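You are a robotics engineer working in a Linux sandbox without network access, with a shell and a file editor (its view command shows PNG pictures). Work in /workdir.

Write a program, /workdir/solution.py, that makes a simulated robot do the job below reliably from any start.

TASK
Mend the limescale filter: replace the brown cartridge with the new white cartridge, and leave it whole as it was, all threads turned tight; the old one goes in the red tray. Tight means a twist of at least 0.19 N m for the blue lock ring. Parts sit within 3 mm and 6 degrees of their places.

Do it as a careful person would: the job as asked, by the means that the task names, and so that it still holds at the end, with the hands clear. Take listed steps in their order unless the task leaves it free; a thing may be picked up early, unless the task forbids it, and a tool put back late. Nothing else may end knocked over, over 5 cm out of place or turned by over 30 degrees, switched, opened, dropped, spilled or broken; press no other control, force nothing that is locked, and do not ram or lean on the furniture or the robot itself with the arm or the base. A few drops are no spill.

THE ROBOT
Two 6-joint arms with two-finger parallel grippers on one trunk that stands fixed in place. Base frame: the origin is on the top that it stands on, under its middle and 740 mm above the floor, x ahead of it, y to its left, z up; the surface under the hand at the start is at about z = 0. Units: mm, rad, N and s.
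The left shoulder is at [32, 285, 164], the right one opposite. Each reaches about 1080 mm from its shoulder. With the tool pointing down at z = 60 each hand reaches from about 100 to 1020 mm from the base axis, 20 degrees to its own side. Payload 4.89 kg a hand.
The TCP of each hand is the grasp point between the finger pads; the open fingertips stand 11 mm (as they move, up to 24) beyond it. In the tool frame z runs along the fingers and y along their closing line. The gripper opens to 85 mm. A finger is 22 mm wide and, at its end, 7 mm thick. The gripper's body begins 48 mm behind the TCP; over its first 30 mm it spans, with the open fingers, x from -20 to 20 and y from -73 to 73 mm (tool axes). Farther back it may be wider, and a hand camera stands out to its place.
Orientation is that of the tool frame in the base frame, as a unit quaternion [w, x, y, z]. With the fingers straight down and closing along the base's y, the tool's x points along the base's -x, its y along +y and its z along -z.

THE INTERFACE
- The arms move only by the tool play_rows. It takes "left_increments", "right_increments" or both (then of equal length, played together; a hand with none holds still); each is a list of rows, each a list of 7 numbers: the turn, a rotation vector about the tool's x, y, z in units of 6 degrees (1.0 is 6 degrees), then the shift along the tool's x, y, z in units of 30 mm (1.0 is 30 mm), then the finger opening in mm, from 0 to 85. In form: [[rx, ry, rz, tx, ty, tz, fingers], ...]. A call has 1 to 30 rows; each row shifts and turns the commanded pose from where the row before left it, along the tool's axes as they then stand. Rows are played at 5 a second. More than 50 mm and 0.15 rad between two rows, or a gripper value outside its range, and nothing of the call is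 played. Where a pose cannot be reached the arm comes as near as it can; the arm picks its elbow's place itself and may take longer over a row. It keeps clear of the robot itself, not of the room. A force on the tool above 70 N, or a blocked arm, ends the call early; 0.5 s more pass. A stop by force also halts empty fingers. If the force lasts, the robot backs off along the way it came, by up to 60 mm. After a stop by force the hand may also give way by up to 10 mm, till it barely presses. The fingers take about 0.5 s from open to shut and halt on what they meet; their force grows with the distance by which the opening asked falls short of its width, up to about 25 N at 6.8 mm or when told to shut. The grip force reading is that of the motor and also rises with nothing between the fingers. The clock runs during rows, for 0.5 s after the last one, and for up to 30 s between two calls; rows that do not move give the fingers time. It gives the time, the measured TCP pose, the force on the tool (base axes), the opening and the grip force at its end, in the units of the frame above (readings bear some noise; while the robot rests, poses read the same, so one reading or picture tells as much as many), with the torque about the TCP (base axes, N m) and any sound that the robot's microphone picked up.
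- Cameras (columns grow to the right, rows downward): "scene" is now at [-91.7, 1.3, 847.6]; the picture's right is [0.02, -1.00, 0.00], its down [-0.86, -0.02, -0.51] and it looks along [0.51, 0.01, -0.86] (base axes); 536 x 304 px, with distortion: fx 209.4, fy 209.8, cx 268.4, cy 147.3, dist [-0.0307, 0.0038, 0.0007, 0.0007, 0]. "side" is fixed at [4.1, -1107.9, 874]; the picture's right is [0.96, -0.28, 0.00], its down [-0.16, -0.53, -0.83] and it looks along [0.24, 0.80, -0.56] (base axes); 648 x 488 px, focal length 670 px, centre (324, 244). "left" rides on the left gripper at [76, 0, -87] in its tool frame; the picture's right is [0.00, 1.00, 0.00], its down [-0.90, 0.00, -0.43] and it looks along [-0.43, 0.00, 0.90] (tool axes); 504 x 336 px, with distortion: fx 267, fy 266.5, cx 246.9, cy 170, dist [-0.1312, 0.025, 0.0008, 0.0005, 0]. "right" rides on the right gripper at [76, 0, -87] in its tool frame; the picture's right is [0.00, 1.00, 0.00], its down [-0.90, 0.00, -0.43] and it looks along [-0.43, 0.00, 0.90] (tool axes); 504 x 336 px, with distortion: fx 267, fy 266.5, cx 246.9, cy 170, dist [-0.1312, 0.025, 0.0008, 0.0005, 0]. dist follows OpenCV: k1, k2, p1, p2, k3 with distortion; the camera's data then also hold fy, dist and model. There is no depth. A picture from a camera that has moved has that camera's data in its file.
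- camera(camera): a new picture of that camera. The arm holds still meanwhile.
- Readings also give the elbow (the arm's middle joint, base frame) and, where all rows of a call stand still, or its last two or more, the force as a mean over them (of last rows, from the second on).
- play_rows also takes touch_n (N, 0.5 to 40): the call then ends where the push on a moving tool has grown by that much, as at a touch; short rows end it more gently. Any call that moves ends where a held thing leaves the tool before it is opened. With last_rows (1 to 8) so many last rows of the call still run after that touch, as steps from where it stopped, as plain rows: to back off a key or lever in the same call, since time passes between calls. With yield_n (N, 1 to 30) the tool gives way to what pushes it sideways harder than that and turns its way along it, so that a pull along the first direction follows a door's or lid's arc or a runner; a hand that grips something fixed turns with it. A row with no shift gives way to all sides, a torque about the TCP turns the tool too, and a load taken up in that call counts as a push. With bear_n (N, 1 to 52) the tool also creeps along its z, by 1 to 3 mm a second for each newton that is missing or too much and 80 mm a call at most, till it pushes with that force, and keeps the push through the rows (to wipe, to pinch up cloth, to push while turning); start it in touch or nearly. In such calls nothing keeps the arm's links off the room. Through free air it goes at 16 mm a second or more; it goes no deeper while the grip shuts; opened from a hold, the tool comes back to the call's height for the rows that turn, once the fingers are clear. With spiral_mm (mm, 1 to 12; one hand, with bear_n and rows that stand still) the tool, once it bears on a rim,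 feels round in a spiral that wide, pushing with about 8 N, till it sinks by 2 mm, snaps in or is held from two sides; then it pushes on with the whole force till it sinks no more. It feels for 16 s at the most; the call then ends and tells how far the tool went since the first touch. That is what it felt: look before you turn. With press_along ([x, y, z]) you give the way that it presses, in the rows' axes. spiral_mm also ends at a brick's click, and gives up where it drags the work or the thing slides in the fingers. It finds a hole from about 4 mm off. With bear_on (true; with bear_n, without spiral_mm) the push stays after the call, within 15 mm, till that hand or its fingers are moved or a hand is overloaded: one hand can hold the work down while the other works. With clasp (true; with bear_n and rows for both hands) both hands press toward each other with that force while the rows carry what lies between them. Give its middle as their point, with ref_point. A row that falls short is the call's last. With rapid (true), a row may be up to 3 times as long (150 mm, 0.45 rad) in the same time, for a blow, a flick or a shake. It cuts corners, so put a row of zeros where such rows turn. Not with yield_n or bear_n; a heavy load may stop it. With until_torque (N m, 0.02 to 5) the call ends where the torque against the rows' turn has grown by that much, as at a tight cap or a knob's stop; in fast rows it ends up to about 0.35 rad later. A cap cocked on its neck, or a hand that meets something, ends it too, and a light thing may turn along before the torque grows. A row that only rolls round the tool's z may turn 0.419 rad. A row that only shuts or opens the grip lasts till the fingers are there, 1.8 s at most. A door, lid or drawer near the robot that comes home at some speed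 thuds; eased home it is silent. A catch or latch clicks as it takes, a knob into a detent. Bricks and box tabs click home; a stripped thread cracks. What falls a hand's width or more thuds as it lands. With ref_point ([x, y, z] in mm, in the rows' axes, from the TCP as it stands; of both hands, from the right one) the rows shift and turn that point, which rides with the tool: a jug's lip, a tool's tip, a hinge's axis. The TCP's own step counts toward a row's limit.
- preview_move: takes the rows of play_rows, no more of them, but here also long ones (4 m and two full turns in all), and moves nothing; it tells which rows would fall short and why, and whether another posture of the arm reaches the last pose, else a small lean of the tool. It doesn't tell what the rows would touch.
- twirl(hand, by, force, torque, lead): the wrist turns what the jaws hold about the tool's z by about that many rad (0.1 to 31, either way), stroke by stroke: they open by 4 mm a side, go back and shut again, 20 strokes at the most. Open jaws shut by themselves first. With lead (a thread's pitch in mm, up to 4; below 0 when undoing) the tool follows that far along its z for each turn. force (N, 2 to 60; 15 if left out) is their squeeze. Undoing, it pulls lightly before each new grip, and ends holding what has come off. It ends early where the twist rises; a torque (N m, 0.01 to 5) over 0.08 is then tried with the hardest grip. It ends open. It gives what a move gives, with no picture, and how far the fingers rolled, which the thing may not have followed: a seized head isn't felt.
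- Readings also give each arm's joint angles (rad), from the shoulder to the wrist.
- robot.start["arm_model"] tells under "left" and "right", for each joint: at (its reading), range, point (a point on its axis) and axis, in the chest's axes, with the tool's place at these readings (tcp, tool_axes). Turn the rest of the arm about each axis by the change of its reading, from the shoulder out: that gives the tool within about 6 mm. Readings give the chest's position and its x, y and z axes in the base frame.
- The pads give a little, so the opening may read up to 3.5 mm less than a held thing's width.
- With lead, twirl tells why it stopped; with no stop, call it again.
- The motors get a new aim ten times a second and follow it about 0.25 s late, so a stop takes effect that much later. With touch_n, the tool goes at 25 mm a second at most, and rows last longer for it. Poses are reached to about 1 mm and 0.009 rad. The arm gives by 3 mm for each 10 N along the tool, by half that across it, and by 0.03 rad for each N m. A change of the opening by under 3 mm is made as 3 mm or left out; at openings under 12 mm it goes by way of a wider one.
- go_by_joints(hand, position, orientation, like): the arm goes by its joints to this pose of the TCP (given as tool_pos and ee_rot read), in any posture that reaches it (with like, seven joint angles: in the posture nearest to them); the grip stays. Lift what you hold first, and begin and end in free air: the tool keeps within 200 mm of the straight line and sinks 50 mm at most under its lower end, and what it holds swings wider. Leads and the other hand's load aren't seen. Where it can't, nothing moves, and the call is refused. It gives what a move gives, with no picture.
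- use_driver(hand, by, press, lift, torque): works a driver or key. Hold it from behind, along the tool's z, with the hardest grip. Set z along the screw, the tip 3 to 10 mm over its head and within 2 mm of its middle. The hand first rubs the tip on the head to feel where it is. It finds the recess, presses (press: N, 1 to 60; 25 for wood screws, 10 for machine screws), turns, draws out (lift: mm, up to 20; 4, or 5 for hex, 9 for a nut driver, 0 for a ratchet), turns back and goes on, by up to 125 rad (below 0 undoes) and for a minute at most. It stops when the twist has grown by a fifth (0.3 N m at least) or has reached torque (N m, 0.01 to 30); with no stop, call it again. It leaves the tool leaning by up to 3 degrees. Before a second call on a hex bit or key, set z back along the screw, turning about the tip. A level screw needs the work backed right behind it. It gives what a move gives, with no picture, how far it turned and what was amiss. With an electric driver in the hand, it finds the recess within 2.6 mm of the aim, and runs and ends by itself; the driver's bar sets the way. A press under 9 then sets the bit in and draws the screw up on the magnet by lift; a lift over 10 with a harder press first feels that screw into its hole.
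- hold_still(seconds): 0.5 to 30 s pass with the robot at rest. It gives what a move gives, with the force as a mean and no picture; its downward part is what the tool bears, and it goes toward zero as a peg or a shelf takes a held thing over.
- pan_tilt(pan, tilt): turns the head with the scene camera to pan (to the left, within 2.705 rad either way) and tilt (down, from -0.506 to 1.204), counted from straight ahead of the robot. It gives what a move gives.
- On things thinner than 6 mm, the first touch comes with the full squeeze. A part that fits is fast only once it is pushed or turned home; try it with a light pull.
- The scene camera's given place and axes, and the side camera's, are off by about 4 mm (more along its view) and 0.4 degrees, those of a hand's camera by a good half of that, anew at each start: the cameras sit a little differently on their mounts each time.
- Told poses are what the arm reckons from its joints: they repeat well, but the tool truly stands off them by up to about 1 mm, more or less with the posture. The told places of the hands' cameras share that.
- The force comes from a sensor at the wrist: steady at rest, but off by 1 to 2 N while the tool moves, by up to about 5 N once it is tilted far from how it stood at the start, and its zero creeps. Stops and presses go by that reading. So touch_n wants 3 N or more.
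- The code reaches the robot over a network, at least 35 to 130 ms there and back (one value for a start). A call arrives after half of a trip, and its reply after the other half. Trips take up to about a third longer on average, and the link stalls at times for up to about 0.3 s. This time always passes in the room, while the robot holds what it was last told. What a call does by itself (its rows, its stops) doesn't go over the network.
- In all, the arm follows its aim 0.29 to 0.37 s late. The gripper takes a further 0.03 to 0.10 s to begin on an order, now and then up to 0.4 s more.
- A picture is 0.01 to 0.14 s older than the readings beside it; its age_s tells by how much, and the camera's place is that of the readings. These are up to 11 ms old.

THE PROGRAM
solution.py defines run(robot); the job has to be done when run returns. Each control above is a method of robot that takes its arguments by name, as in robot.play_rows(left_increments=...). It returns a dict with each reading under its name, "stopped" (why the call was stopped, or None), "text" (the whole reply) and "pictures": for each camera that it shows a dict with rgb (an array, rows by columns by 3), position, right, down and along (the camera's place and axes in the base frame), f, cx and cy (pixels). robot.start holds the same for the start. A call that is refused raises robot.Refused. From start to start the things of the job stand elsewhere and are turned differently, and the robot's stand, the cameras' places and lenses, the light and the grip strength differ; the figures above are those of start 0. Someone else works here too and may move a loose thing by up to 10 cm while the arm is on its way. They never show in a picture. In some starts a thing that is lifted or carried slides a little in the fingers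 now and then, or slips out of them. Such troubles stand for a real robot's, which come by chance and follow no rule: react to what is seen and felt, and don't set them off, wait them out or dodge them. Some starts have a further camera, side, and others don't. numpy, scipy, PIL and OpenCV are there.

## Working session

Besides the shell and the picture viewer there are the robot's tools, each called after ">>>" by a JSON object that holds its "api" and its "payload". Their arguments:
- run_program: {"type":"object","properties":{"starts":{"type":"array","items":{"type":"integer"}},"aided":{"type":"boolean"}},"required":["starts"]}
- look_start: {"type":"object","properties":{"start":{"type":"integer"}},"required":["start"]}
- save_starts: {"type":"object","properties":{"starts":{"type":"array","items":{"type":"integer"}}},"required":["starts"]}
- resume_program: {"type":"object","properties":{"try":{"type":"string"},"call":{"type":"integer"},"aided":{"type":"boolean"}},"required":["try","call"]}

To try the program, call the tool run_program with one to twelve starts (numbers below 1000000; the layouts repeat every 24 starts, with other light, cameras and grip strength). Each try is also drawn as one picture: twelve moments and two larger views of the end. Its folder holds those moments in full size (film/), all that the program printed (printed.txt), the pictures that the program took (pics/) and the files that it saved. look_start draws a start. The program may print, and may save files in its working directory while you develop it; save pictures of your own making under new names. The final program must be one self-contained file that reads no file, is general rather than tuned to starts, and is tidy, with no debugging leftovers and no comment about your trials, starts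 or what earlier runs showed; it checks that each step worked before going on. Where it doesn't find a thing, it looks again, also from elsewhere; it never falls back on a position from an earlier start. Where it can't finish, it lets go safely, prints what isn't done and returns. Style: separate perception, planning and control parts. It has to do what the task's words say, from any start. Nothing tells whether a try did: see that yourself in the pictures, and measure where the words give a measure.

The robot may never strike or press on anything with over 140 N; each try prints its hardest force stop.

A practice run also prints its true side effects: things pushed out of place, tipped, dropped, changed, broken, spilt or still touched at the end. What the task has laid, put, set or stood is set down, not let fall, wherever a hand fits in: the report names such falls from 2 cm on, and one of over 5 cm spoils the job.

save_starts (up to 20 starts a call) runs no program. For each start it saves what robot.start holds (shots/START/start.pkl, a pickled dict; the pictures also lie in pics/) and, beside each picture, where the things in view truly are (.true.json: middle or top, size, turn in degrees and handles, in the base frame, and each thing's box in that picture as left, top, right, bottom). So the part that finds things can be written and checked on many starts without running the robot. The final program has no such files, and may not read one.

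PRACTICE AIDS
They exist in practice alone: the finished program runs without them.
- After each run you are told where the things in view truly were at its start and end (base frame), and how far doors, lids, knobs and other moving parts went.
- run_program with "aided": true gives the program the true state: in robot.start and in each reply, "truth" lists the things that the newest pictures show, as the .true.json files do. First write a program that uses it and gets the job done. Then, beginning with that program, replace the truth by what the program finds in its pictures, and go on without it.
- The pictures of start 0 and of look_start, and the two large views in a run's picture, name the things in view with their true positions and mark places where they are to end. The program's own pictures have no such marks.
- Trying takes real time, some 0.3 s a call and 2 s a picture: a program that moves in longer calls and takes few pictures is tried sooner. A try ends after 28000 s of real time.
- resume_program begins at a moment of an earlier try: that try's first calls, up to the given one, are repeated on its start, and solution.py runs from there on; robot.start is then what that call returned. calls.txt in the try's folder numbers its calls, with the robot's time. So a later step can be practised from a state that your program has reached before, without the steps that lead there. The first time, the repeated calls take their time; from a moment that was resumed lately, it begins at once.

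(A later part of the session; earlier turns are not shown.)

```bash
cd /workdir/dev && cat p0_base.py p2_plan.py
```

```text
"""Replace the cartridge of a limescale filter with a two-armed robot.

The lock ring sits too far down the dome for a grip from above, so it is turned by a slanted hand
that circles the filter's axis while pressing the loose head onto the table. Dome and ring are then
set aside together, the cartridges are swapped, and the filter is closed and tightened again.

Parts: shared geometry, perception, planning, control, and the job. Units: mm, degrees, N, N m.
"""
import itertools
import math
from collections import namedtuple
from functools import cached_property

import cv2
import numpy as np
from scipy import ndimage
from scipy.optimize import least_squares
from scipy.sparse.csgraph import connected_components
from scipy.spatial import cKDTree
from scipy.spatial.transform import Rotation

# ======================================================================================
# Shared geometry
# ======================================================================================

UP = np.array([0.0, 0.0, 1.0])
SIDES = ("right", "left")

# A pose of the tool whose closing line is level. At tilt 0 the fingers point down; a positive tilt
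# leans the wrist toward the bearing `yaw`, with the hand camera on the upper side.
Pose = namedtuple("Pose", "p yaw tilt")

# How a round part sits in the fingers: the tool's tilt that stands it upright, and then the TCP's
# height over its foot and the distance of its axis ahead of the TCP, toward the camera's side.
Hold = namedtuple("Hold", "ahead grip tilt")


class Trouble(Exception):
    """A step could not be done."""


class Slipped(Trouble):
    """A held part has left the fingers."""

    def __init__(self, part):
        super().__init__(f"the {part.name} slipped out of the fingers")
        self.part = part


def unit(v):
    return v / np.linalg.norm(v, axis=-1, keepdims=True)


def wrap(angle):
    return (angle + 180.0) % 360.0 - 180.0


def bearing(v):
    return math.degrees(math.atan2(v[1], v[0]))


def toward(angle):
    return np.array([math.cos(math.radians(angle)), math.sin(math.radians(angle)), 0.0])


def at(xy, z):
    return np.array([xy[0], xy[1], z], float)


def apart(a, b):
    """Level distance between two places."""
    return math.hypot(a[0] - b[0], a[1] - b[1])


def tool_axes(yaw, tilt):
    """Rotation matrix whose columns are the tool's x, y and z in the base frame."""
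    out, c, s = toward(yaw), math.cos(math.radians(tilt)), math.sin(math.radians(tilt))
    return np.column_stack([s * UP - c * out, toward(yaw + 90.0), -c * UP - s * out])


def shifted(pose, by):
    return pose._replace(p=pose.p + by)


def raised(pose, z):
    return pose._replace(p=at(pose.p, z))


def held_at(hold):
    """A held part's foot and axis in the tool frame."""
    axes = tool_axes(0.0, hold.tilt)
    return axes.T @ (-hold.ahead, 0.0, -hold.grip), axes.T @ UP


def holding_pose(hold, foot, yaw):
    """The tool's pose that stands a held part upright on this place."""
    return Pose(foot + hold.ahead * toward(yaw) + hold.grip * UP, yaw, hold.tilt)


def hold_of(pose, foot, axis):
    """The hold that fingers shut at this pose have on a part."""
    axes = tool_axes(pose.yaw, pose.tilt)
    tilt = math.degrees(math.atan2(axes[:, 0] @ axis, -axes[:, 2] @ axis))
    ahead, _, grip = tool_axes(0.0, tilt) @ axes.T @ (pose.p - foot)
    return Hold(ahead, grip, tilt)


def drawn_back(pose, by):
    return shifted(pose, -by * tool_axes(pose.yaw, pose.tilt)[:, 2])


# ======================================================================================
# Planning
# ======================================================================================

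SAFE_Z = 390.0          # a tool at this height passes over everything on the table
GOOD_ROOM = 14.0        # clearance that a path should keep
ROW_SHIFT, ROW_TURN = 30.0, 8.0
OPEN = 85.0
RING_TILT = 55.0
UNSEEN_X = -135.0       # behind this line the cameras see little, so the low hand stays out
MIDDLE = (330.0, 0.0)   # both hands reach well round this place
YAWS = np.arange(-180.0, 180.0, 15.0)

# Something for a hand to do: pose lists to choose from, the spheres that cover fingers and load,
# and the names of the things that it may come close to.
Errand = namedtuple("Errand", "options load skip")

# Spheres (x, y, z, radius) that cover the hand, in the tool frame.
HAND_SPHERES = np.array([
    (0, -48, -38, 23), (0, 48, -38, 23), (0, -48, -68, 24), (0, 48, -68, 24), (0, 0, -72, 24),
    (80, 0, -97, 24), (55, 0, -113, 13), (-42, 0, -100, 24),
    (0, 0, -122, 42), (0, 0, -160, 42), (0, 0, -200, 42), (0, 0, -242, 44), (0, 0, -268, 42)], float)

# Spheres that cover the trunk: its foot, the bracket on it and the camera's mast.
TRUNK_SPHERES = np.array(
    [(0, 0, 25, 54), (0, 0, 70, 42)] + [(x, 0, 120, 36) for x in (-75, -45, -15, 15, 50)]
    + [(-0.19 * rise, 0, 120 + rise, 28) for rise in range(30, 720, 35)], float)


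def between(a, b, shift=ROW_SHIFT, turn=ROW_TURN):
    """Poses along the straight way from a (left out) to b."""
    count = max(1, math.ceil(np.linalg.norm(b.p - a.p) / shift - 1e-6),
                math.ceil(math.hypot(b.yaw - a.yaw, b.tilt - a.tilt) / turn - 1e-6))
    return [Pose(a.p + (b.p - a.p) * k, a.yaw + (b.yaw - a.yaw) * k, a.tilt + (b.tilt - a.tilt) * k)
            for k in np.arange(1, count + 1) / count]


def pose_span(a, b):
    """About how far the hand travels between two poses."""
    return np.linalg.norm(a.p - b.p) + 2.0 * math.hypot(a.yaw - b.yaw, a.tilt - b.tilt)


class Linkage:
    """Closed-form postures of one arm (elbow up), as spheres for clearance checks."""

    def __init__(self, start, side):
        model = start["arm_model"][side]
        points = np.array(model["point"]) + start["chest position"]
        normal, tool_z = np.array(model["axis"][1]), np.array(model["tool_axes"])[:, 2]
        offsets = (points - points[0]) @ normal
        flat = points - np.outer(offsets, normal)
        wrist_to_tcp = np.array(model["tcp"]) + start["chest position"] - points[5]
        self.base = points[0]
        self.sign = float(np.sign(offsets[5]))
        self.upper_offset, self.fore_offset, self.wrist_offset = np.abs(offsets[[1, 3, 5]])
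        self.upper, self.fore = np.linalg.norm(flat[3] - flat[1]), np.linalg.norm(flat[4] - flat[3])
        self.hand = abs(wrist_to_tcp @ tool_z)
        self.wrist = math.sqrt(wrist_to_tcp @ wrist_to_tcp - self.hand ** 2)
        self.bend_range = model["range"][3]
        self.roll_limit = math.degrees(model["range"][6][1]) - 5.0

    def posture(self, poses):
        """Tool axes, joint places, wrist roll and whether each pose can be reached."""
        tcp = np.array([pose.p for pose in poses])
        axes = np.array([tool_axes(pose.yaw, pose.tilt) for pose in poses])
        wrist2 = tcp - self.hand * axes[:, :, 2]
        offset = wrist2 - self.base
        radius = np.hypot(offset[:, 0], offset[:, 1])
        heading = np.arctan2(offset[:, 1], offset[:, 0]) - self.sign * np.arcsin(
            np.minimum(self.wrist_offset / radius, 1.0))
        ahead = np.column_stack([np.cos(heading), np.sin(heading), 0 * heading])
        inward = self.sign * np.cross(UP, ahead)
        link = unit(self.sign * np.cross(axes[:, :, 2], inward))
        wrist1 = wrist2 - self.wrist * link
        reach, rise = np.sum((wrist1 - self.base) * ahead, 1), wrist1[:, 2] - self.base[2]
        bend = np.arccos(np.clip((reach ** 2 + rise ** 2 - self.upper ** 2 - self.fore ** 2)
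                                 / (2 * self.upper * self.fore), -1, 1))
        lean = np.arctan2(reach, rise) - np.arctan2(self.fore * np.sin(bend), self.upper + self.fore * np.cos(bend))
        elbow = self.base + self.upper * (np.sin(lean)[:, None] * ahead + np.cos(lean)[:, None] * UP)
        roll = np.degrees(np.arctan2(np.sum(link * axes[:, :, 1], 1), -np.sum(link * axes[:, :, 0], 1)))
        plain = np.degrees(heading) - np.array([pose.yaw for pose in poses])
        roll = plain + wrap(roll - plain)
        ok = ((radius > self.wrist_offset + 45) & (np.abs(roll) < self.roll_limit)
              & (bend > self.bend_range[0] + 0.3) & (bend < self.bend_range[1] - 0.08))
        joints = dict(shoulder=self.base + self.upper_offset * inward, elbow=elbow + self.upper_offset * inward,
                      knee=elbow + self.fore_offset * inward, wrist1=wrist1, wrist2=wrist2, link=link,
                      fore=wrist1 - (self.wrist_offset - self.fore_offset) * inward, inward=inward)
        return tcp, axes, joints, roll, ok

    def spheres(self, poses, extra):
        """Spheres of the outer arm with `extra` (tool frame), of the inner arm, and the reachability."""
        tcp, axes, j, _, ok = self.posture(poses)

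        def chain(a, b, radii):
            k = np.linspace(0, 1, len(radii))[None, :, None]
            centres = a[:, None] * (1 - k) + b[:, None] * k
            return np.concatenate([centres, np.broadcast_to(np.array(radii, float)[None, :, None],
                                                            (len(tcp), len(radii), 1))], 2)

        local = np.vstack([HAND_SPHERES, extra])
        hand = np.concatenate([tcp[:, None] + np.einsum("nij,kj->nki", axes, local[:, :3]),
                               np.broadcast_to(local[None, :, 3:], (len(tcp), len(local), 1))], 2)
        outer = np.concatenate([hand, chain(j["wrist2"], j["wrist1"] - 20 * j["link"], [44] * 4),
                                chain(j["wrist1"], j["fore"] - 20 * j["inward"], [44] * 5)], 1)
        fore = chain(j["fore"], j["knee"], [46] * 8 + [62] * 3)
        foot = np.broadcast_to(self.base, tcp.shape)
        inner = np.concatenate([chain(foot * (1, 1, 0.2), foot, [76, 66, 66]),
                                chain(foot, j["shoulder"] + 15 * j["inward"], [62] * 4),
                                chain(j["shoulder"], j["elbow"], [62] + [56] * 8 + [64])], 1)
        return outer, fore, inner, ok

    def unwound(self, pose):
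        """The same pose with its yaw counted so that the wrist's roll is smallest."""
        roll = self.posture([pose])[3][0]
        return pose._replace(yaw=pose.yaw + 360.0 * round(roll / 360.0))

    def rest_pose(self):
        """High up and swung back, which turns the shoulder away from the table's middle."""
        outward = -self.sign * 135.0
        return Pose(at(self.base + 480.0 * toward(outward), SAFE_Z + 10), outward, 0.0)

    def swing(self, a, b):
        """Poses from a to b on an arc around the arm's base, which keeps the hand away from it."""
        (r0, h0), (r1, h1) = [(apart(q.p, self.base), bearing(q.p - self.base)) for q in (a, b)]
        sweep = wrap(h1 - h0)
        length = math.hypot(r1 - r0, b.p[2] - a.p[2], math.radians(sweep) * max(r0, r1))
        count = max(1, math.ceil(length / ROW_SHIFT), math.ceil(math.hypot(b.yaw - a.yaw, b.tilt - a.tilt) / ROW_TURN))
        return [Pose(at(self.base + (r0 + (r1 - r0) * k) * toward(h0 + sweep * k), a.p[2] + (b.p[2] - a.p[2]) * k),
                     a.yaw + (b.yaw - a.yaw) * k, a.tilt + (b.tilt - a.tilt) * k)
                for k in np.arange(1, count + 1) / count]


def sphere_gaps(moving, fixed):
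    """Smallest gap, for each pose, between its spheres and the fixed ones (shared or per pose)."""
    fixed = fixed if fixed.ndim == 3 else fixed[None]
    span = np.linalg.norm(moving[:, :, None, :3] - fixed[:, None, :, :3], axis=3)
    return (span - moving[:, :, None, 3] - fixed[:, None, :, 3]).min((1, 2))


def load_spheres(opening, part=None, hold=None):
    """Spheres, in the tool frame, that cover the fingers and a part between them."""
    spheres = [(0, side * (opening / 2 + 5), z, 12) for side in (-1, 1) for z in (-12, 10)]
    if part is not None:
        foot, axis = held_at(hold)
        spheres += [(*(foot + level * axis), part.width / 2 + 2) for level in np.arange(12, part.length, 18)]
        spheres += [(*(foot + 16 * axis), part.bands[0].radius + 2)]
    return np.array(spheres, float)


def tube_points(foot, axis, length, radius):
    """Points over the surface of a cylinder."""
    u, v = across(axis)
    turn = np.linspace(0, 2 * np.pi, 14, endpoint=False)[:, None]
    rim = np.vstack([radius * (np.cos(turn) * u + np.sin(turn) * v), np.zeros(3)])
    return np.vstack([foot + axis * step + rim for step in np.linspace(0, length, int(length / 10) + 2)])


def head_points(plate, top):
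    """Points over the head with its unions, and over what stands on it up to this height."""
    along = toward(plate.yaw)
    corners = on_plate(plate.xy, plate.yaw, [(x, y) for x in range(-60, 61, 20) for y in (-40, 40)], PLATE_TOP)
    return np.vstack([corners, tube_points(at(plate.xy, 22) - 64 * along, along, 128, 14),
                      tube_points(at(plate.xy, 0), UP, 58, 29), tube_points(at(plate.xy, 0), UP, top, 19)])


def ring_pose(xy, z, yaw):
    """The slanted grip on the ring at this height."""
    return drawn_back(Pose(at(xy, z), yaw, RING_TILT), 8.0)


class Planner:
    """Knows what stands on the table and finds poses and paths that keep clear of it."""

    def __init__(self, start):
        self.links = {side: Linkage(start, side) for side in SIDES}
        self.obstacles = {}
        self.tops = np.zeros((0, 3))

    def own_body(self, points):
        """Which of these points lie on the trunk or on the arms' feet."""
        near = cKDTree(TRUNK_SPHERES[:, :3]).query(points)[0] < 75
        for link in self.links.values():
            near |= np.linalg.norm(points[:, :2] - link.base[:2], axis=1) < 100 + 0.45 * np.maximum(points[:, 2] - 60, 0)
        return near

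    def set_tops(self, tops):
        """Takes everything under these tops as solid."""
        self.tops = tops
        for name, group in (("low clutter", tops[tops[:, 2] < 40]), ("tall clutter", tops[tops[:, 2] >= 40])):
            self.set_obstacle(name, [at(top, z) for top in group for z in np.arange(top[2], 0, -20.0)])

    def forget_clutter(self, place, radius, height):
        """Drops the tops that belong to a thing which is known by name from now on."""
        spans = np.linalg.norm(self.tops[:, :2] - place[:2], axis=1)
        self.set_tops(self.tops[(spans > radius) | (spans > 0.7 * radius) & (self.tops[:, 2] > height)])

    def set_obstacle(self, name, points):
        if points is None or len(points) == 0:
            self.obstacles.pop(name, None)
        else:
            self.obstacles[name] = cKDTree(points)

    def floor_gaps(self, spots):
        """Level distance from each spot to the nearest known thing or foot of the robot."""
        solid = [tree.data[:, :2] for tree in self.obstacles.values()]
        solid += [tube_points(at(xy, 0), UP, 0, 100)[:, :2] for xy in [(0, 0)] + [link.base for link in self.links.values()]]
        return cKDTree(np.vstack(solid)).query(np.array(spots)[:, :2])[0]

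    def room(self, side, poses, extra, skip=()):
        """Clearance of the arm at each pose, the other arm at rest; very low where out of reach."""
        outer, fore, inner, ok = self.links[side].spheres(poses, extra)
        other = self.links[SIDES[side == "right"]]
        resting = np.concatenate(other.spheres([other.rest_pose()], load_spheres(OPEN))[:3], 1)[0]
        whole = np.concatenate([outer, fore, inner[:, 7:]], 1)
        body = np.delete(outer, np.s_[len(HAND_SPHERES):len(HAND_SPHERES) + len(extra)], 1)
        gaps = [sphere_gaps(whole, TRUNK_SPHERES), sphere_gaps(whole, resting) - 20.0, sphere_gaps(outer, inner) - 15.0,
                sphere_gaps(outer[:, :8], fore), (body[..., 2] - body[..., 3]).min(1) + 8.0,
                (np.maximum(outer[..., 0] - UNSEEN_X, outer[..., 2] - SAFE_Z + 60) - outer[..., 3]).min(1)]
        for name, tree in self.obstacles.items():
            if name not in skip:
                span = tree.query(whole[..., :3], distance_upper_bound=160.0)[0]
                gaps.append((span - whole[..., 3]).min(1))
        return np.where(ok, np.min(gaps, 0), -999.0)

    def rank(self, side, options, extra, skip=(), yaw=None):
        """Sorts equally long pose lists by clearance and by a small turn from this yaw: (merit, poses)."""
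        link = self.links[side]
        turns = 360.0 * np.round(link.posture([poses[0] for poses in options])[3] / 360.0)
        options = [[pose._replace(yaw=pose.yaw + turn) for pose in poses] for poses, turn in zip(options, turns)]
        rooms = self.room(side, [pose for poses in options for pose in poses], extra, skip).reshape(len(options), -1)
        yaw = bearing(options[0][0].p - link.base) if yaw is None else yaw
        ranked = [(min(room, GOOD_ROOM + 8) - 0.02 * abs(poses[0].yaw - yaw), poses)
                  for room, poses in zip(rooms.min(1), options) if room > 2]
        return sorted(ranked, key=lambda option: -option[0])

    def ring_window(self, side, xy, z):
        """The widest span of yaws (low, high) over which the hand can circle the ring, or None."""
        yaws = self.links[side].unwound(ring_pose(xy, z, 0.0)).yaw + np.arange(-240.0, 241.0, 7.5)
        rooms = np.min([self.room(side, [drawn_back(ring_pose(xy, z, yaw), back) for yaw in yaws], load_spheres(72), ("head",))
                        for back in (0.0, 55.0)], 0)
        for least in (GOOD_ROOM + 4, GOOD_ROOM - 4, 4.0):
            labels, _ = ndimage.label(rooms > least)
            span = yaws[labels == np.bincount(labels, labels > 0).argmax()] if labels.any() else []
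            if len(span) > (6 if least > 5 else 4):
                spare = max(0.0, span[-1] - span[0] - 135.0) / 2
                return span[0] + spare, span[-1] - spare
        return None

    def routes(self, side, start, goal, extra):
        """Paths that keep clear, the roomier first. Near an end that is tight, a path may be as tight as it."""
        link = self.links[side]
        ends = self.room(side, [start, goal], extra)

        def clear(poses, wanted):
            spans = np.array([(pose_span(pose, start), pose_span(pose, goal)) for pose in poses])
            needed = (np.maximum(ends, -30.0) - 1.5 + 0.15 * np.maximum(spans - 40.0, 0.0)).min(1)
            return self.room(side, poses, extra) >= np.minimum(needed, wanted)

        for wanted, roundabout in ((GOOD_ROOM + 6, False), (10.0, False), (10.0, True), (2.0, False), (2.0, True)):
            if ends[1] <= 0:
                return
            if roundabout:
                path = wander(start, goal, lambda poses: clear(poses, wanted))
            else:
                path = next((path for path in hops(link, start, goal) if clear(path, wanted).all()), None)
            if path:
                yield path


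def hops(link, start, goal):
    """Paths that go up, across and down again, the lowest first."""
    floor = max(start.p[2], goal.p[2])
    for height in [floor] + [z for z in (130, 170, 220, 280, 340, SAFE_Z + 10) if z > floor + 15]:
        a, b = raised(start, height), raised(goal, height)
        upright = [a._replace(tilt=0.0), b._replace(tilt=0.0)]
        for stops in ([], upright, [upright[0], upright[1]._replace(yaw=a.yaw), upright[1]],
                      [upright[0], upright[0]._replace(yaw=b.yaw), upright[1]]):
            stops = [start, a, *stops, b, goal]
            yield [pose for here, there in zip(stops, stops[1:]) if pose_span(here, there) > 0.01
                   for pose in link.swing(here, there)] or [goal]


def wander(start, goal, clear):
    """A path through tight places, or None: trees of clear moves grow from both ends till they meet."""
    random = np.random.default_rng(0)
    heights = min(start.p[2], goal.p[2]), max(start.p[2], goal.p[2], SAFE_Z + 60)
    tilts = min(start.tilt, goal.tilt, 0.0), max(start.tilt, goal.tilt, 0.0)
    trees = [[start]], [[goal]]

    def grow(tree, target):
        branch = min(tree, key=lambda stops: pose_span(stops[-1], target))
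        way = between(branch[-1], target)
        count = int(np.cumprod(clear(way)).sum())
        if count:
            tree.append(branch + [way[count - 1]])
        return count > 0, count == len(way)

    for turn in range(500):
        tree, other = trees[turn % 2], trees[1 - turn % 2]
        seed = tree[random.integers(len(tree))][-1]
        place = seed.p + random.normal(0.0, 130.0, 3)
        target = Pose(at(place, np.clip(place[2], *heights)), seed.yaw + random.normal(0.0, 40.0),
                      float(np.clip(seed.tilt + random.normal(0.0, 25.0), *tilts)))
        if grow(tree, target)[0] and grow(other, tree[-1][-1])[1]:
            stops, path = trees[0][-1] + trees[1][-1][-2::-1], []
            while len(stops) > 1:
                last = next((i for i in range(len(stops) - 1, 1, -1) if clear(between(stops[0], stops[i])).all()), 1)
                path, stops = path + between(stops[0], stops[last]), stops[last:]
            return path
    return None


def lookouts(place, z, past=0.0, aside=0.0):
    """Poses at this height from which the hand camera sees the place; the TCP stands this far past and beside it."""
    return [[Pose(at(place, z) + past * toward(yaw) + across_by * toward(yaw + 90.0), yaw, 0.0)]
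            for yaw in YAWS for across_by in {aside, -aside}]


def upright_grips(part, foot, lift):
    """Ways to take a standing part from above: hover, grip, lifted."""
    heights = (part.length + 46.0, part.grip, part.grip + lift)
    return [[Pose(foot + z * UP, yaw, 0.0) for z in heights] for yaw in YAWS]


def lying_grips(part, foot, axis, slanted):
    """Ways to take a lying part: approach, grip, lifted. Slanted ones let it be stood on its foot."""
    options = []
    for turn, tilt in ((180, -30), (180, -21), (180, -12), (0, 42), (0, 50)) if slanted else ((0, 0), (180, 0)):
        lean = math.radians(abs(tilt))
        middle = foot + (part.grip - 4.0 if slanted else part.length / 2) * axis
        fingertips = 22.0 * math.cos(lean) + 11.0 * math.sin(lean)
        grip = drawn_back(Pose(middle, bearing(axis) + turn, tilt), (fingertips - 10.0) / math.cos(lean))
        options.append([drawn_back(grip, 75.0), grip, shifted(grip, 75.0 * UP)])
    return options


def set_downs(hold, foot, lift):
    """Ways to stand a held part on a place: above it, down, hand drawn back."""
    downs = [holding_pose(hold, foot, yaw) for yaw in YAWS]
    return [[shifted(down, lift * UP), down, drawn_back(down, 60.0)] for down in downs]


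def seatings(hold, seat, entry):
    """Ways to put a held part on the head, whose top is this far over the seat: lookout, above, down, hand drawn back."""
    return [[Pose(seat + (entry + hold.grip + 40.0) * UP + 45.0 * toward(way[0].yaw), way[0].yaw, hold.tilt), *way]
            for way in set_downs(hold, seat, entry + 12.0)]
```

```bash
cd /workdir/dev && cat p3_ctrl.py p4_cell.py
```

```text
# ======================================================================================
# Control
# ======================================================================================

class Arm:
    """One arm and its gripper. Rows are relative, so the commanded pose is tracked here."""

    def __init__(self, robot, side):
        self.robot, self.side = robot, side
        self.pose = Pose(np.zeros(3), 0.0, 0.0)
        self.opening = OPEN
        self.part = self.hold = None
        self._read(robot.start)
        self.adopt_reading()

    def _read(self, reply):
        prefix = self.side + "_"
        w, x, y, z = reply[prefix + "ee_rot"]
        self.reply = reply
        self.place = np.array(reply[prefix + "tool_pos"], float)
        self.axes = Rotation.from_quat([x, y, z, w]).as_matrix()
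        self.force = np.array(reply.get(prefix + "mean force", reply[prefix + "force"]), float)
        self.torque = np.array(reply[prefix + "wrist_torque"], float)
        self.width = reply[prefix + "opening"]

    def measured(self):
        yaw = self.pose.yaw + wrap(bearing(self.axes[:, 1]) - 90.0 - self.pose.yaw)
        return Pose(self.place, yaw, math.degrees(math.atan2(self.axes[2, 0], -self.axes[2, 2])))

    def adopt_reading(self):
        """Takes the measured pose as the commanded one."""
        self.pose = self.measured()
        self._aim = (self.place, self.axes)

    def _rows(self, poses):
        """Rows for these poses, rounded as the robot rounds them, and the aim after each."""
        (place, axes), rows, aims = self._aim, [], []
        for pose in poses:
            turn = Rotation.from_matrix(axes.T @ tool_axes(pose.yaw, pose.tilt)).as_rotvec().round(4)
            shift = (axes.T @ (pose.p - place)).round(1)
            rows.append([float(v) for v in (*np.degrees(turn) / 6.0, *shift / 30.0, self.opening)])
            place, axes = place + axes @ shift, axes @ Rotation.from_rotvec(turn).as_matrix()
            aims.append((place, axes))
        return rows, aims

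    def _stop_on(self, path):
        """After an early end, the command lies on the path where the tool got to."""
        here = self.measured()
        fine = [q for a, b in zip(path, path[1:]) for q in [a] + between(a, b, 0.2, 0.2)]
        misses = [pose_span(q, here) for q in fine]
        if min(misses) > 8.0:
            self.adopt_reading()
        else:
            self.pose = fine[int(np.argmin(misses))]
            self._aim = (self.pose.p, tool_axes(self.pose.yaw, self.pose.tilt))

    def follow(self, poses, **options):
        """Plays the poses, one row each. False if a call ended early."""
        for first in range(0, len(poses), 30):
            stretch = poses[first:first + 30]
            rows, aims = self._rows(stretch)
            self._read(self.robot.play_rows(**{self.side + "_increments": rows}, **options))
            ended_early = self.reply["stopped"] or "out of reach" in self.reply["text"]
            if ended_early:
                self._stop_on([self.pose] + stretch)
                log('   stop', self.side, self.reply["stopped"] or [l for l in self.reply["text"].split('\n') if 'reach' in l], self.place, self.force) if not options or 'left the' in str(self.reply["stopped"]) else None  #D
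            else:
                self.pose, self._aim = stretch[-1], aims[-1]
            self._check_hold()
            if ended_early:
                return False
        return True

    def settle(self):
        """In free air, makes up for what the tool stands off its commanded place. False if that is stopped."""
        if np.linalg.norm(self.place - self.pose.p) < 0.6:
            return True
        self.wait()
        log('      settle', self.place - self.pose.p) if np.linalg.norm(self.place - self.pose.p) > 1.5 else None  #D
        self._aim = (self.place, self._aim[1])
        return self.follow([self.pose])

    def _check_hold(self):
        if self.part is not None and self.width < self.part.width - 5.0:
            part, self.part = self.part, None
            raise Slipped(part)

    def can_follow(self, poses):
        """Asks the robot, without moving, whether the arm gets through these poses."""
        keep = np.unique(np.linspace(0, len(poses) - 1, min(30, len(poses))).round().astype(int))
        rows, _ = self._rows([poses[i] for i in keep])
        try:
            return "fall short" not in self.robot.preview_move(**{self.side + "_increments": rows})["text"]
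        except self.robot.Refused:
            return True

    def move(self, pose, shift=ROW_SHIFT, turn=ROW_TURN, **options):
        return self.follow(between(self.pose, pose, shift, turn), **options)

    def set_fingers(self, opening):
        self.opening = float(opening)
        self.follow([self.pose])

    def grip(self, width):
        """Shuts the fingers; True if they meet something of this width."""
        self.set_fingers(width - 9.0)
        return abs(self.width - width + 1.0) < 3.5

    def release(self):
        width, self.part = self.part.width, None
        self.set_fingers(width + 22.0)

    def load(self):
        return load_spheres(self.opening, self.part, self.hold)

    def feel(self, pose, step, force=4.0):
        """Goes to the pose in short rows; False if a touch stopped it on the way."""
        return self.move(pose, shift=step, turn=2.0, touch_n=force)

    def work_down(self):
        """Bears down lightly, and feels round in a small spiral till the held part sinks."""
        self._read(self.robot.play_rows(**{self.side + "_increments": [[0.0] * 6 + [self.opening]]}, bear_n=8.0,
                                        spiral_mm=4.0, press_along=[float(v) for v in -self.axes[2]]))
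        self.adopt_reading()
        self._check_hold()

    def twist(self, xy, readings=0):
        """The torque on the tool about the upright axis through this place, averaged with further readings."""
        twists = []
        for count in range(readings + 1):
            if count:
                self.wait()
            twists.append(self.torque[2] + np.cross(self.place - at(xy, 0), self.force)[2] / 1000.0)
        return float(np.mean(twists))

    def wait(self, seconds=0.5):
        self._read(self.robot.hold_still(seconds=seconds))

    def picture(self):
        return self.robot.camera(camera=self.side)["pictures"][self.side]


class Cell:
    """Both arms with what is known of the table: moves clear of things, and looks for them."""

    def __init__(self, robot):
        self.robot = robot
        self.arms = {side: Arm(robot, side) for side in SIDES}
        self.planner = Planner(robot.start)
        self.arm = None                 # the arm at work; the other one rests
        self.mounts = {}
        self.overview = []
        self.view = None                # the latest picture of a hand camera
        self.plate = None
        self.head_top = SEAT_Z + DOME.length

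    # ---- moving ----

    def go(self, pose, then=()):
        """Takes the working arm to the pose if it can also go on through the further ones."""
        arm = self.arm
        for path in itertools.islice(self.planner.routes(arm.side, arm.pose, pose, arm.load()), 3):
            if arm.can_follow(path + list(then)):
                return arm.follow(path) and arm.settle()
            log('   preview refuses', arm.side, pose)  #D
        log('   no way', arm.side, pose)  #D
        return False

    def reach(self, options, skip=()):
        """Goes to the first pose of the best of these pose lists, and returns that list, or None."""
        arm = self.arm
        ranked = self.planner.rank(arm.side, options, arm.load(), skip, arm.pose.yaw) if options else []
        for _, poses in ranked[:3] + ranked[3::3]:
            if self.go(poses[0], poses[1:]):
                return poses
        return None

    def rest(self):
        """Sends the working arm up and out to its side."""
        arm = self.arm
        if arm is None:
            return
        if arm.part is None and arm.opening != OPEN:
            arm.set_fingers(OPEN)
        for _ in range(3):
            if self.go(self.planner.links[arm.side].rest_pose()):
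                self.arm = None
                return
            arm.feel(shifted(arm.pose, 50.0 * UP), 4.0, 6.0)
        raise Trouble(f"the {arm.side} arm cannot get out of the way")

    def use(self, side):
        if self.arm is not self.arms[side]:
            self.rest()
            self.arm = self.arms[side]

    def holding(self):
        return self.arm is not None and self.arm.part is not None

    def approach(self, task, *errands, least=-math.inf, precise=True):
        """Like `reach`, with the empty hand that best serves the task and the errands that are to follow it."""
        def merit(side):
            ranks = [self.planner.rank(side, *errand) for errand in (task, *errands)]
            return min(rank[0][0] if rank else -math.inf for rank in ranks)

        merits = {side: merit(side) for side in SIDES}
        for side in sorted(SIDES, key=lambda side: -merits[side] - 6.0 * (self.arm is self.arms[side])):
            if merits[side] > least:
                self.use(side)
                if self.arm.opening != OPEN:
                    self.arm.set_fingers(OPEN)
                if precise:
                    self.calibrate()
                poses = self.reach(task.options, task.skip)
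                if poses:
                    return poses
        return None

    # ---- looking ----

    def look(self):
        arm = self.arm
        self.view = View(arm.picture(), self.mounts.get(arm.side), arm.part is None and arm.opening == OPEN)
        return self.view

    def wake(self):
        """Lifts both hands above everything and parks them."""
        for arm in self.arms.values():
            arm.move(raised(arm.pose, max(arm.pose.p[2], SAFE_Z)))
        for side in sorted(SIDES, key=lambda side: -abs(self.arms[side].pose.p[1])):
            self.arm = self.arms[side]
            self.rest()

    def survey(self, shift=(0.0, 0.0, 0.0)):
        """Pictures the whole table from high up, and maps what stands on it."""
        self.rest()
        self.robot.pan_tilt(pan=0.0, tilt=1.15)
        self.overview = [View(self.robot.camera(camera="scene")["pictures"]["scene"], open_fingers=False)]
        points = [np.zeros((0, 3))]
        for side, sense in zip(SIDES, (-1, 1)):
            self.use(side)
            for x, y, yaw, tilt in ((600, 220, -150.0 * sense, 25.0), (400, 170, 0.0, 12.0), (300, 170, 0.0, 38.0)):
                views = []
                for step in ((0, 0, 0), (0, 70 * sense, 0), (-70, 0, 0)):
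                    if self.go(self.planner.links[side].unwound(Pose(np.add((x, y * sense, 500), step) + shift, yaw, tilt))):
                        views.append(self.look())
                if len(views) == 3:
                    points.append(stereo_points(views[0], views[1:]))
                self.overview += views[:2]
        points = np.vstack(points)
        self.planner.set_tops(height_map(points[~self.planner.own_body(points)]))
        save('survey', (self.overview, points, self.planner.tops))  #D

    def watch(self, finder, near, z, other_side=False):
        """Looks for a thing around a place, from this height and then from higher up and other sides.

        `finder(view, near)` gives None or the thing, as a tuple that begins with its place.
        """
        looks = 0
        for rise, aside in ((0, 0), (110, 0), (0, 110), (110, 130), (200, 0), (200, 160)):
            options = lookouts(near, z + rise, 45.0 * self.holding(), aside)
            if other_side or looks > 1:
                options = [poses for poses in options if abs(wrap(poses[0].yaw - bearing(self.view.axes[2]))) > 60]
            if self.reach(options) if self.holding() else self.approach(Errand(options, load_spheres(OPEN), ()), precise=False):
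                found, looks = finder(self.look(), near), looks + 1
                if found is not None or looks == 3:
                    return found
        return None

    def search(self, name, finder, hint, z, *patch, other_side=False):
        """Finds a thing: at the hint, else wherever the overview, old or new, shows such a patch of colour.

        Anywhere but at the hint, it must show at the same place from a second side: a printed picture does not.
        """
        def places():
            if hint is not None:
                yield hint
            for shift in (None, (0, 0, 0), (40, 40, -40)):
                if shift is not None:
                    if self.holding():
                        return
                    self.survey(shift)
                yield from likely_places(self.overview, self.planner.tops, *patch)[:4]

        for place in places():
            log('   candidate', name, place) if place is not hint else None  #D
            found = self.watch(finder, place, z, other_side)
            if found is None:
                continue
            if place is hint and apart(found[0], hint) < 8.0:
                return found
            again = self.watch(finder, found[0], z, other_side=True)
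            log('   confirm', name, found[0], again and again[0])  #D
            if again is not None and apart(again[0], found[0]) < 16.0:
                return again
        raise Trouble(f"the {name} was not found")

    def note_part(self, part, sighting):
        """Enters a part among the obstacles, or takes it out."""
        points = None
        if sighting is not None:
            foot, axis = sighting.foot, sighting.axis
            points = np.vstack([tube_points(foot, axis, part.length, part.width / 2),
                                tube_points(foot, axis, part.bands[0].end, part.bands[0].radius)])
            self.planner.forget_clutter(foot + axis * part.length / 2, 55.0, 130.0)
        self.planner.set_obstacle(part.name, points)

    def note_head(self, plate=None, top=None):
        if plate is not None:
            if self.plate is not None:
                plate = plate._replace(yaw=self.plate.yaw + wrap(2 * (plate.yaw - self.plate.yaw)) / 2)
            self.plate = plate
            self.planner.forget_clutter(plate.xy, 85.0, 160.0)
        self.head_top = top or self.head_top
        self.planner.set_obstacle("head", head_points(self.plate, self.head_top))

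    def find_head(self, other_side=False):
        hint = None if self.plate is None else self.plate.xy
        self.note_head(self.search("filter head", find_plate, hint, 200.0, "brass", 25.0, 15.0, 140.0, other_side=other_side))

    def calibrate(self):
        """Finds how the working hand's camera sits, from views of the plate from several sides."""
        arm = self.arm
        for _ in range(3):
            if arm.side in self.mounts:
                return
            options = self.planner.rank(arm.side, lookouts(self.plate.xy, 170.0), arm.load())
            poses = sorted((poses[0] for _, poses in options), key=lambda pose: pose.yaw)
            poses = [pose for pose in poses if abs(pose.yaw - poses[len(poses) // 2].yaw) <= 105]
            poses = [poses[i] for i in np.linspace(0, len(poses) - 1, 4).round().astype(int)] if poses else []
            poses += [Pose(at(self.plate.xy, 290.0) + 45 * toward(pose.yaw), pose.yaw, 0.0) for pose in poses[-2:-1]]
            views = [self.look() for pose in poses if self.go(pose)]
            pairs = [(view, plate) for view in views for plate in [find_plate(view, self.plate.xy)] if plate]
            if len(pairs) >= 3:
                plate, mount, worst = fit_plate(*zip(*pairs), with_mount=True)
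                log('calibrated', arm.side, len(pairs), mount.round(2).tolist(), 'worst %.2f' % worst, 'err', plate.xy - tr('head')[:2])  #D
                if worst < 1.5:
                    self.mounts[arm.side] = mount
                    return self.note_head(plate)
            self.find_head()
            self.use(arm.side)
        raise Trouble(f"the {arm.side} camera could not be checked against the head's plate")

    def free_spot(self, near, errand):
        """A bare place on the table, as close to this one as gives the working hand room."""
        sights = []
        spots = [at(middle, 0) + r * toward(a) for middle in (near, self.plate.xy)
                 for r in (0, 50, 100, 130, 160, 200, 250) for a in range(0, 360, 15 if r else 360)]
        for spot, gap in zip(spots, self.planner.floor_gaps(spots)):
            if gap > 45:
                shares = [share for view in self.overview[1:] for share in [bare_share(view, spot, 45)] if share is not None]
                if shares:
                    sights.append((min(gap, 85) - 0.1 * apart(spot, near) + 300 * min(np.median(shares), 0.97), spot))
        for _, spot in sorted(sights, key=lambda sight: -sight[0])[:40]:
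            ranks = self.planner.rank(self.arm.side, *errand(spot))
            if len(ranks) >= 4 and ranks[3][0] > GOOD_ROOM:
                yield spot
```

```bash
cd /workdir/dev && cat p5a_ring.py p5b_parts.py
```

```text
class RingHand:
    """A slanted hand at the lock ring. It turns the ring by circling the filter's axis."""

    WIDTH, OPENING = 58.0, 72.0

    def __init__(self, cell, ring_z, undoing):
        self.cell, self.z = cell, ring_z
        self.sense = 1.0 if undoing else -1.0
        self.turned = self.press = self.idle = 0.0
        self.come()

    def come(self):
        """Finds the head and brings the better placed hand to the ring."""
        cell = self.cell
        for _ in range(5):
            cell.find_head()
            windows = {side: cell.planner.ring_window(side, cell.plate.xy, self.z) for side in SIDES}
            spans = {side: w[1] - w[0] + 10 * (cell.arm is cell.arms[side]) for side, w in windows.items() if w}
            if not spans:
                break
            cell.use(max(spans, key=spans.get))
            cell.calibrate()
            self.arm, self.xy = cell.arm, cell.plate.xy
            if self._come_near(*windows[self.arm.side]):
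                return
        raise Trouble("no hand gets at the lock ring")

    def _come_near(self, low, high):
        arm = self.arm
        arm.set_fingers(OPEN)
        while high - low >= 30.0:
            self.first, self.last = (low, high) if self.sense > 0 else (high, low)
            if self.cell.go(self._pose(self.first, back=55.0), [self._pose(self.first)] + self._arc(self.first, self.last, 0.0)):
                log('ring window', arm.side, low, high)  #D
                seen = self._sight()
                if seen is None or apart(seen.foot, self.xy) > 3.0:
                    return False
                arm.set_fingers(self.OPENING)
                if arm.feel(self._pose(self.first), 4.0):
                    return True
                self.leave()
                return False
            low, high = low + 10.0, high - 10.0
        return False

    def _sight(self):
        view = self.cell.look()
        seen = find_dome(view, self.xy, z=SEAT_Z + self.z - RING_Z)
        plate = find_plate(view, self.xy)  #D
        log('   ring seen', seen and (seen.foot[:2] - tr('ring')[:2], 'sup %.2f' % seen.support), 'axis err', self.xy - tr('head')[:2], 'plate', plate and (plate.xy - tr('head')[:2], len(plate.holes), '%.1f' % wrap(2 * (plate.yaw - self.cell.plate.yaw))))  #D
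        return seen

    def _pose(self, yaw, rise=0.0, back=0.0):
        return drawn_back(ring_pose(self.xy, self.z + 3.0 + rise, yaw), back)

    def _arc(self, start, end, rise, lead=0.0, step=7.5):
        yaws = np.linspace(start, end, max(1, math.ceil(abs(end - start) / step)) + 1)[1:]
        return [self._pose(yaw, rise + lead * (yaw - start) / 360.0) for yaw in yaws]

    def stroke_left(self):
        return abs(self.last - self.arm.pose.yaw)

    def take(self, press, stroke=360.0):
        """Grips the ring where a stroke this long, or the longest one, begins, and presses down by that many mm."""
        for _ in range(3):
            arm = self.arm
            self.let_go()
            went = self.stroke_left() >= min(stroke, abs(self.last - self.first) - 0.1) or arm.follow(self._arc(arm.pose.yaw, self.first, 0.0))
            self.idle = arm.twist(self.xy, 2)
            if went and arm.grip(self.WIDTH):
                self.press = press
                arm.move(self._pose(arm.pose.yaw, -press))
                return
            self.leave()
            self.come()
        raise Trouble("the fingers do not close on the lock ring")

    def turn(self, angle=360.0, step=7.5, **options):
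        """Turns the held ring on by this angle, to the stroke's end at most. False if the turn was stopped."""
        start = self.arm.pose.yaw
        end = start + self.sense * min(angle, self.stroke_left())
        went_on = self.arm.follow(self._arc(start, end, -self.press, PITCH, step), **options)
        angle = self.arm.pose.yaw - start
        self.turned += self.sense * angle
        self.z = float(np.clip(self.z + PITCH * angle / 360.0, RING_Z, RING_Z + PITCH * TURNS))
        return went_on

    def resistance(self):
        """A rough reading of the twist with which the ring resists."""
        return -self.sense * (self.arm.twist(self.xy) - self.idle)

    def release_twist(self):
        """Lets go, and gives the twist that this took off the tool: the sensor's own offset drops out of it."""
        held = self.arm.twist(self.xy, 3)
        self.let_go()
        return -self.sense * (held - self.arm.twist(self.xy, 3))

    def lifts_freely(self):
        arm = self.arm
        arm.move(self._pose(arm.pose.yaw, 2.5))
        arm.wait()
        pulling = arm.force[2]
        self.let_go()
        arm.wait()
        log('   pull %.1f' % (arm.force[2] - pulling))  #D
        return arm.force[2] - pulling < 3.5

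    def let_go(self):
        if self.arm.opening < self.WIDTH:
            self.arm.move(self._pose(self.arm.pose.yaw))
            self.arm.set_fingers(self.OPENING)

    def leave(self):
        self.let_go()
        self.arm.move(self._pose(self.arm.pose.yaw, back=55.0), shift=20.0)


class Handler:
    """Finds, takes and puts down the loose parts, and keeps track of where they are."""

    def __init__(self, cell):
        self.cell = cell
        self.on_head = [OLD, DOME]
        self.sightings = {}             # where each part was last known to be
        self.tray = None

    # ---- finding ----

    def note_tray(self, blob):
        planner = self.cell.planner
        self.tray = at(blob.place, TRAY_FLOOR)
        planner.forget_clutter(self.tray, 100.0, 70.0)
        planner.set_obstacle("tray", [at(self.tray, TRAY_RIM) + r * toward(a) for r in (65, 85) for a in range(0, 360, 10)])

    def find_tray(self):
        self.note_tray(self.cell.search("red tray", find_tray, self.tray, 210.0, "red", TRAY_RIM, 90.0, 190.0))

    @staticmethod
    def finder(part):
        return find_dome if part is DOME else lambda view, near: find_cartridge(view, part, near)

    def note(self, part, sighting):
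        self.sightings[part] = sighting
        self.cell.note_part(part, sighting)

    def set_on_head(self, part, is_on):
        self.on_head = [other for other in self.on_head if other is not part] + [part] * is_on
        self.cell.note_head(top=max([SPIGOT_Z] + [SEAT_Z + other.length for other in self.on_head]))

    def find_part(self, part):
        hint = self.sightings.get(part)
        patch = ("blue", 12.0, 40.0, 90.0) if part is DOME else (part.bands[0].colour, 45.0, 12.0, 50.0)
        self.note(part, self.cell.search(part.name, self.finder(part), hint and hint.foot, 200.0, *patch))
        log('found', part.name, self.sightings[part])  #D

    def height_on_head(self, part, guess):
        """How high the part's foot (of the dome: its ring's) stands over the seat, or None if it is not on the head."""
        cell = self.cell
        for turn in range(2):
            cell.find_head(other_side=turn > 0)
            z, support = foot_height(cell.view, part, cell.plate.xy, SEAT_Z + guess)
            log('   on head?', part.name, '%.1f sup %.2f' % (z - SEAT_Z, support))  #D
            if support > 0.45:
                return z - SEAT_Z
        return None

    def find_fallen(self, part, near):
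        self.set_on_head(part, False)
        self.sightings[part] = Sighting(at(near, 0), UP, 0.0)
        self.find_part(part)

    def recover(self, part):
        """After a part has left the fingers: gets the hand clear and finds where the part came to rest."""
        cell, arm = self.cell, self.cell.arm
        below = arm.place
        arm.set_fingers(OPEN)
        arm.feel(shifted(arm.pose, 70.0 * UP), 4.0, 6.0)
        if apart(below, cell.plate.xy) < 45.0 and self.height_on_head(part, 5.0) is not None:
            self.set_on_head(part, True)
        else:
            self.find_fallen(part, below)

    # ---- taking ----

    def grip(self, part, pose, sighting):
        """From the approach pose, goes in and shuts the fingers. Backs out if they do not get the part."""
        arm = self.cell.arm
        start = arm.pose
        arm.set_fingers(part.width + 26.0)
        arm.move(drawn_back(pose, 45.0))
        arm.settle()
        went_in = arm.feel(pose, 4.0, 3.5)
        if not went_in and np.linalg.norm(arm.place - pose.p) < 9.0:
            went_in = arm.move(drawn_back(arm.pose, 2.0))
        if went_in and arm.grip(part.width):
            arm.part, arm.hold = part, hold_of(arm.measured(), sighting.foot, sighting.axis)
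            log('gripped', part.name, arm.side, 'w %.1f' % arm.width, 'yaw %.0f' % pose.yaw, np.array(arm.hold), 'F', arm.force, 'off', arm.place - pose.p)  #D
            self.cell.note_part(part, None)
            return True
        log('missed', part.name, went_in, arm.width, arm.place, pose.p)  #D
        arm.set_fingers(part.width + 26.0)
        arm.move(start, shift=20.0)
        return False

    def take(self, part, errand):
        """Gets the part into a hand that can go on to the errand. False if it sits fast on the head."""
        if part in self.on_head:
            return self.draw_out(part, errand)
        self.pick_up(part, errand)
        return True

    def draw_out(self, part, errand):
        cell = self.cell
        lift = (SEAT_Z + NEW.length if part is DOME else SPIGOT_Z) - SEAT_Z + 20.0
        for _ in range(5):
            foot = at(cell.plate.xy, SEAT_Z)
            taking = Errand(upright_grips(part, foot, lift), load_spheres(OPEN), ("head",))
            poses = cell.approach(taking, errand) or cell.approach(taking)
            if poses is None:
                raise Trouble(f"no hand gets at the {part.name}")
            arm = cell.arm
            plate = find_plate(cell.look(), foot)
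            if plate is None or apart(plate.xy, foot) > 8.0:
                cell.find_head()
                continue
            cell.note_head(plate)
            log('head err', plate.xy - tr('head')[:2], 'yaw %.1f' % plate.yaw, len(plate.holes))  #D
            foot = at(plate.xy, SEAT_Z)
            pose = poses[1]._replace(p=foot + part.grip * UP)
            if self.grip(part, pose, Sighting(foot, UP, 1.0)):
                if not arm.feel(shifted(pose, 20.0 * UP), 1.5, 6.0):
                    log('stuck', arm.force, arm.place)  #D
                    arm.move(pose)
                    arm.release()
                    arm.move(shifted(pose, 60.0 * UP))
                    return False
                arm.move(shifted(pose, lift * UP), shift=15.0)
                self.set_on_head(part, False)
                return True
        raise Trouble(f"the fingers did not get the {part.name}")

    def sight_closely(self, part, known):
        """Looks again from the approach pose. Gives the part if it still is about as known, else finds it anew."""
        seen = self.finder(part)(self.cell.look(), known.foot)
        if seen is None:
            self.find_part(part)
            return None
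        self.note(part, seen)
        log('saw', part.name, 'err', seen.foot + seen.axis * (43 if part is DOME else 38) - tr(part.name if part is not DOME else 'dome'), 'support %.2f' % seen.support)  #D
        return seen if np.linalg.norm(seen.foot - known.foot) < 14.0 and seen.axis @ known.axis > 0.97 else None

    def pick_up(self, part, errand):
        """Takes a loose part from above. A lying one is stood up first, a far one is brought nearer."""
        cell = self.cell
        for _ in range(10):
            known = self.sightings[part]
            if known.axis[2] < 0.9:
                self.stand_up(part, known)
                continue
            taking = Errand(upright_grips(part, known.foot, 40.0), load_spheres(part.width + 26.0), (part.name, "tray"))
            goes_on = cell.approach(taking, errand)
            poses = goes_on or cell.approach(taking)
            if poses is None:
                raise Trouble(f"no hand gets at the {part.name}")
            seen = self.sight_closely(part, known)
            if seen and self.grip(part, poses[1]._replace(p=seen.foot + part.grip * UP), seen):
                cell.arm.move(shifted(cell.arm.pose, 40.0 * UP), shift=15.0)
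                if goes_on:
                    return
                self.put_on_table(MIDDLE)
        raise Trouble(f"the {part.name} could not be picked up")

    def stand_up(self, part, known):
        """Stands a lying part on its foot. Where there is no room for that grip, lays it in the open instead."""
        cell = self.cell
        for slanted in (True, False):
            taking = Errand(lying_grips(part, known.foot, known.axis, slanted), load_spheres(part.width + 26.0),
                            (part.name, "tray", "low clutter"))
            poses = cell.approach(taking, least=8.0 if slanted else -math.inf)
            if poses:
                break
        else:
            raise Trouble(f"no hand gets at the lying {part.name}")
        arm, planned = cell.arm, poses[1]
        seen = self.sight_closely(part, known)
        if seen is None:
            return
        pose = min((way[1] for way in lying_grips(part, seen.foot, unit(seen.axis * (1, 1, 0)), slanted)),
                   key=lambda pose: abs(pose.tilt - planned.tilt) + abs(wrap(pose.yaw - planned.yaw)))
        pose = pose._replace(yaw=planned.yaw + wrap(pose.yaw - planned.yaw))
        if self.grip(part, pose, seen):
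            arm.move(shifted(pose, 75.0 * UP), shift=15.0)
            if slanted:
                self.put_on_table(seen.foot)
            else:
                self.put_on_table(MIDDLE, lying=True)

    # ---- putting down ----

    def check_hold(self, view=None):
        """Measures whether the held part has slid or swung in the fingers."""
        arm = self.cell.arm
        hold = find_in_hand(view or self.cell.look(), arm.part, arm.place, arm.axes, arm.hold)
        log('in hand', arm.part.name, np.array(arm.hold), '->', None if hold is None else np.array(hold), 'true centre', arm.axes.T @ (tr(arm.part.name if arm.part is not DOME else 'dome') - arm.place))  #D
        if hold is not None and np.linalg.norm(held_at(hold)[0] - held_at(arm.hold)[0]) > 2.5:
            log('   hold changed', np.array(arm.hold), np.array(hold))  #D
            arm.hold = hold

    def stance(self, lying):
        """The hold by which the tool is placed: that of the held part, or one that leaves it on its side."""
        return Hold(0.0, self.cell.arm.part.width / 2 + 12.0, 0.0) if lying else self.cell.arm.hold

    def set_down(self, place, lift, skip=(), lying=False):
        """Lowers the held part onto this place and lets go. False if it does not come to rest there."""
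        cell, arm = self.cell, self.cell.arm
        part = arm.part
        poses = cell.reach(set_downs(self.stance(lying), place, lift), skip)
        if poses is None:
            return False
        above = poses[0]
        self.check_hold()
        down = holding_pose(self.stance(lying), place, above.yaw)
        arm.move(shifted(down, (lift - 15.0) * UP), shift=15.0)
        touched = not arm.feel(shifted(down, -12.0 * UP), 2.0, 3.0)
        log('set down', part.name, touched, 'dz %.1f' % (arm.place[2] - down.p[2]), arm.force)  #D
        if touched and arm.place[2] > down.p[2] + 3.0:
            self.check_hold()
        if not touched or arm.place[2] > holding_pose(self.stance(lying), place, above.yaw).p[2] + (9.0 if lying else 4.5):
            arm.move(above, shift=15.0)
            return False
        foot, axis = held_at(arm.hold)
        self.note(part, Sighting(arm.place + arm.axes @ foot, arm.axes @ axis, 0.0))
        arm.release()
        arm.move(drawn_back(arm.pose, 60.0), shift=15.0)
        return True

    def put_on_table(self, near, lying=False):
        cell, arm = self.cell, self.cell.arm

        def errand(spot):
            return Errand(set_downs(self.stance(lying), spot, 40.0), arm.load(), ())

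        for spot in itertools.islice(cell.free_spot(near, errand), 6):
            log('spot', spot)  #D
            if self.set_down(spot, 40.0, lying=lying):
                return
        raise Trouble(f"there is no free place for the {arm.part.name}")

    def tray_errand(self, part):
        hold = Hold(0.0, part.grip, 0.0)
        return Errand(set_downs(hold, self.tray, 70.0), load_spheres(part.width, part, hold), ("tray",))

    def head_errand(self, part):
        hold = Hold(0.0, part.grip, 0.0)
        entry = NEW.length if part is DOME else SPIGOT_Z - SEAT_Z
        return Errand(seatings(hold, at(self.cell.plate.xy, SEAT_Z), entry), load_spheres(part.width, part, hold), ("head",))

    def put_in_tray(self):
        """Stands the held part in the tray; where that fails, on the table."""
        cell = self.cell
        for _ in range(4):
            if cell.reach(set_downs(cell.arm.hold, self.tray, 70.0), ("tray",)) is None:
                break
            aim = self.tray
            seen = find_tray(cell.look(), aim) or cell.watch(find_tray, aim, 210.0)
            log('   tray seen', seen and seen.place - tr('tray'))  #D
            if seen is None:
                break
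            self.note_tray(seen)
            if apart(self.tray, aim) < 15.0 and self.set_down(self.tray, 50.0, ("tray",)):
                return
        self.put_on_table(MIDDLE)

    def is_in_tray(self, part):
        self.find_tray()
        seen = self.finder(part)(self.cell.view, self.sightings[part].foot)
        if seen is None:
            self.find_part(part)
        else:
            self.note(part, seen)
        seen = self.sightings[part]
        middle = seen.foot + seen.axis * part.length / 2
        log('in tray?', middle, self.tray)  #D
        return apart(middle, self.tray) < 50.0 and (seen.axis[2] > 0.97 or middle[2] < TRAY_RIM)

    def put_on_head(self):
        """Puts the held part down over what stands on the head; where that fails, on the table."""
        cell, arm = self.cell, self.cell.arm
        part, entry = arm.part, cell.head_top - SEAT_Z
        for _ in range(4):
            seat = at(cell.plate.xy, SEAT_Z)
            poses = cell.reach(seatings(arm.hold, seat, entry), ("head",))
            if poses is None:
                break
            view = cell.look()
            self.check_hold(view)
            plate = find_plate(view, seat) or cell.watch(find_plate, seat, 260.0)
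            if plate is None:
                break
            cell.note_head(plate)
            log('head err', plate.xy - tr('head')[:2], 'yaw %.1f' % plate.yaw, len(plate.holes))  #D
            if cell.view is view and apart(plate.xy, seat) < 8.0 and self.lower(at(plate.xy, SEAT_Z), poses[0].yaw, entry):
                arm.release()
                arm.move(drawn_back(arm.pose, 70.0), shift=15.0)
                return self.set_on_head(part, True)
        self.put_on_table(cell.plate.xy)
        cell.find_head()

    def lower(self, seat, yaw, entry):
        """Lowers the held part, working it past the rims that it meets. Lifts it again unless it reaches the seat."""
        arm = self.cell.arm

        def seated():
            return holding_pose(arm.hold, seat, yaw)

        def gap():
            return arm.place[2] - seated().p[2]

        arm.move(shifted(seated(), (entry + 8.0) * UP), shift=15.0)
        arm.settle()
        arm.feel(shifted(seated(), -8.0 * UP), 1.8, 3.5)
        log('lower', arm.part.name, 'short %.1f' % gap(), 'F', arm.force)  #D
        if gap() > 2.0:
            arm.feel(shifted(seated(), -8.0 * UP), 1.8, 5.0)
            log('   again short %.1f' % gap(), 'F', arm.force)  #D
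        for _ in range(3):
            if gap() > 2.5:
                self.check_hold()
            if gap() > 2.5:
                arm.work_down()
                log('   spiral short %.1f' % gap(), 'F', arm.force, 'off', (arm.place - seated().p)[:2], arm.reply['stopped'])  #D
        if gap() > 2.5:
            arm.move(raised(arm.pose, seated().p[2] + entry + 8.0), shift=10.0)
            return False
        return True
```

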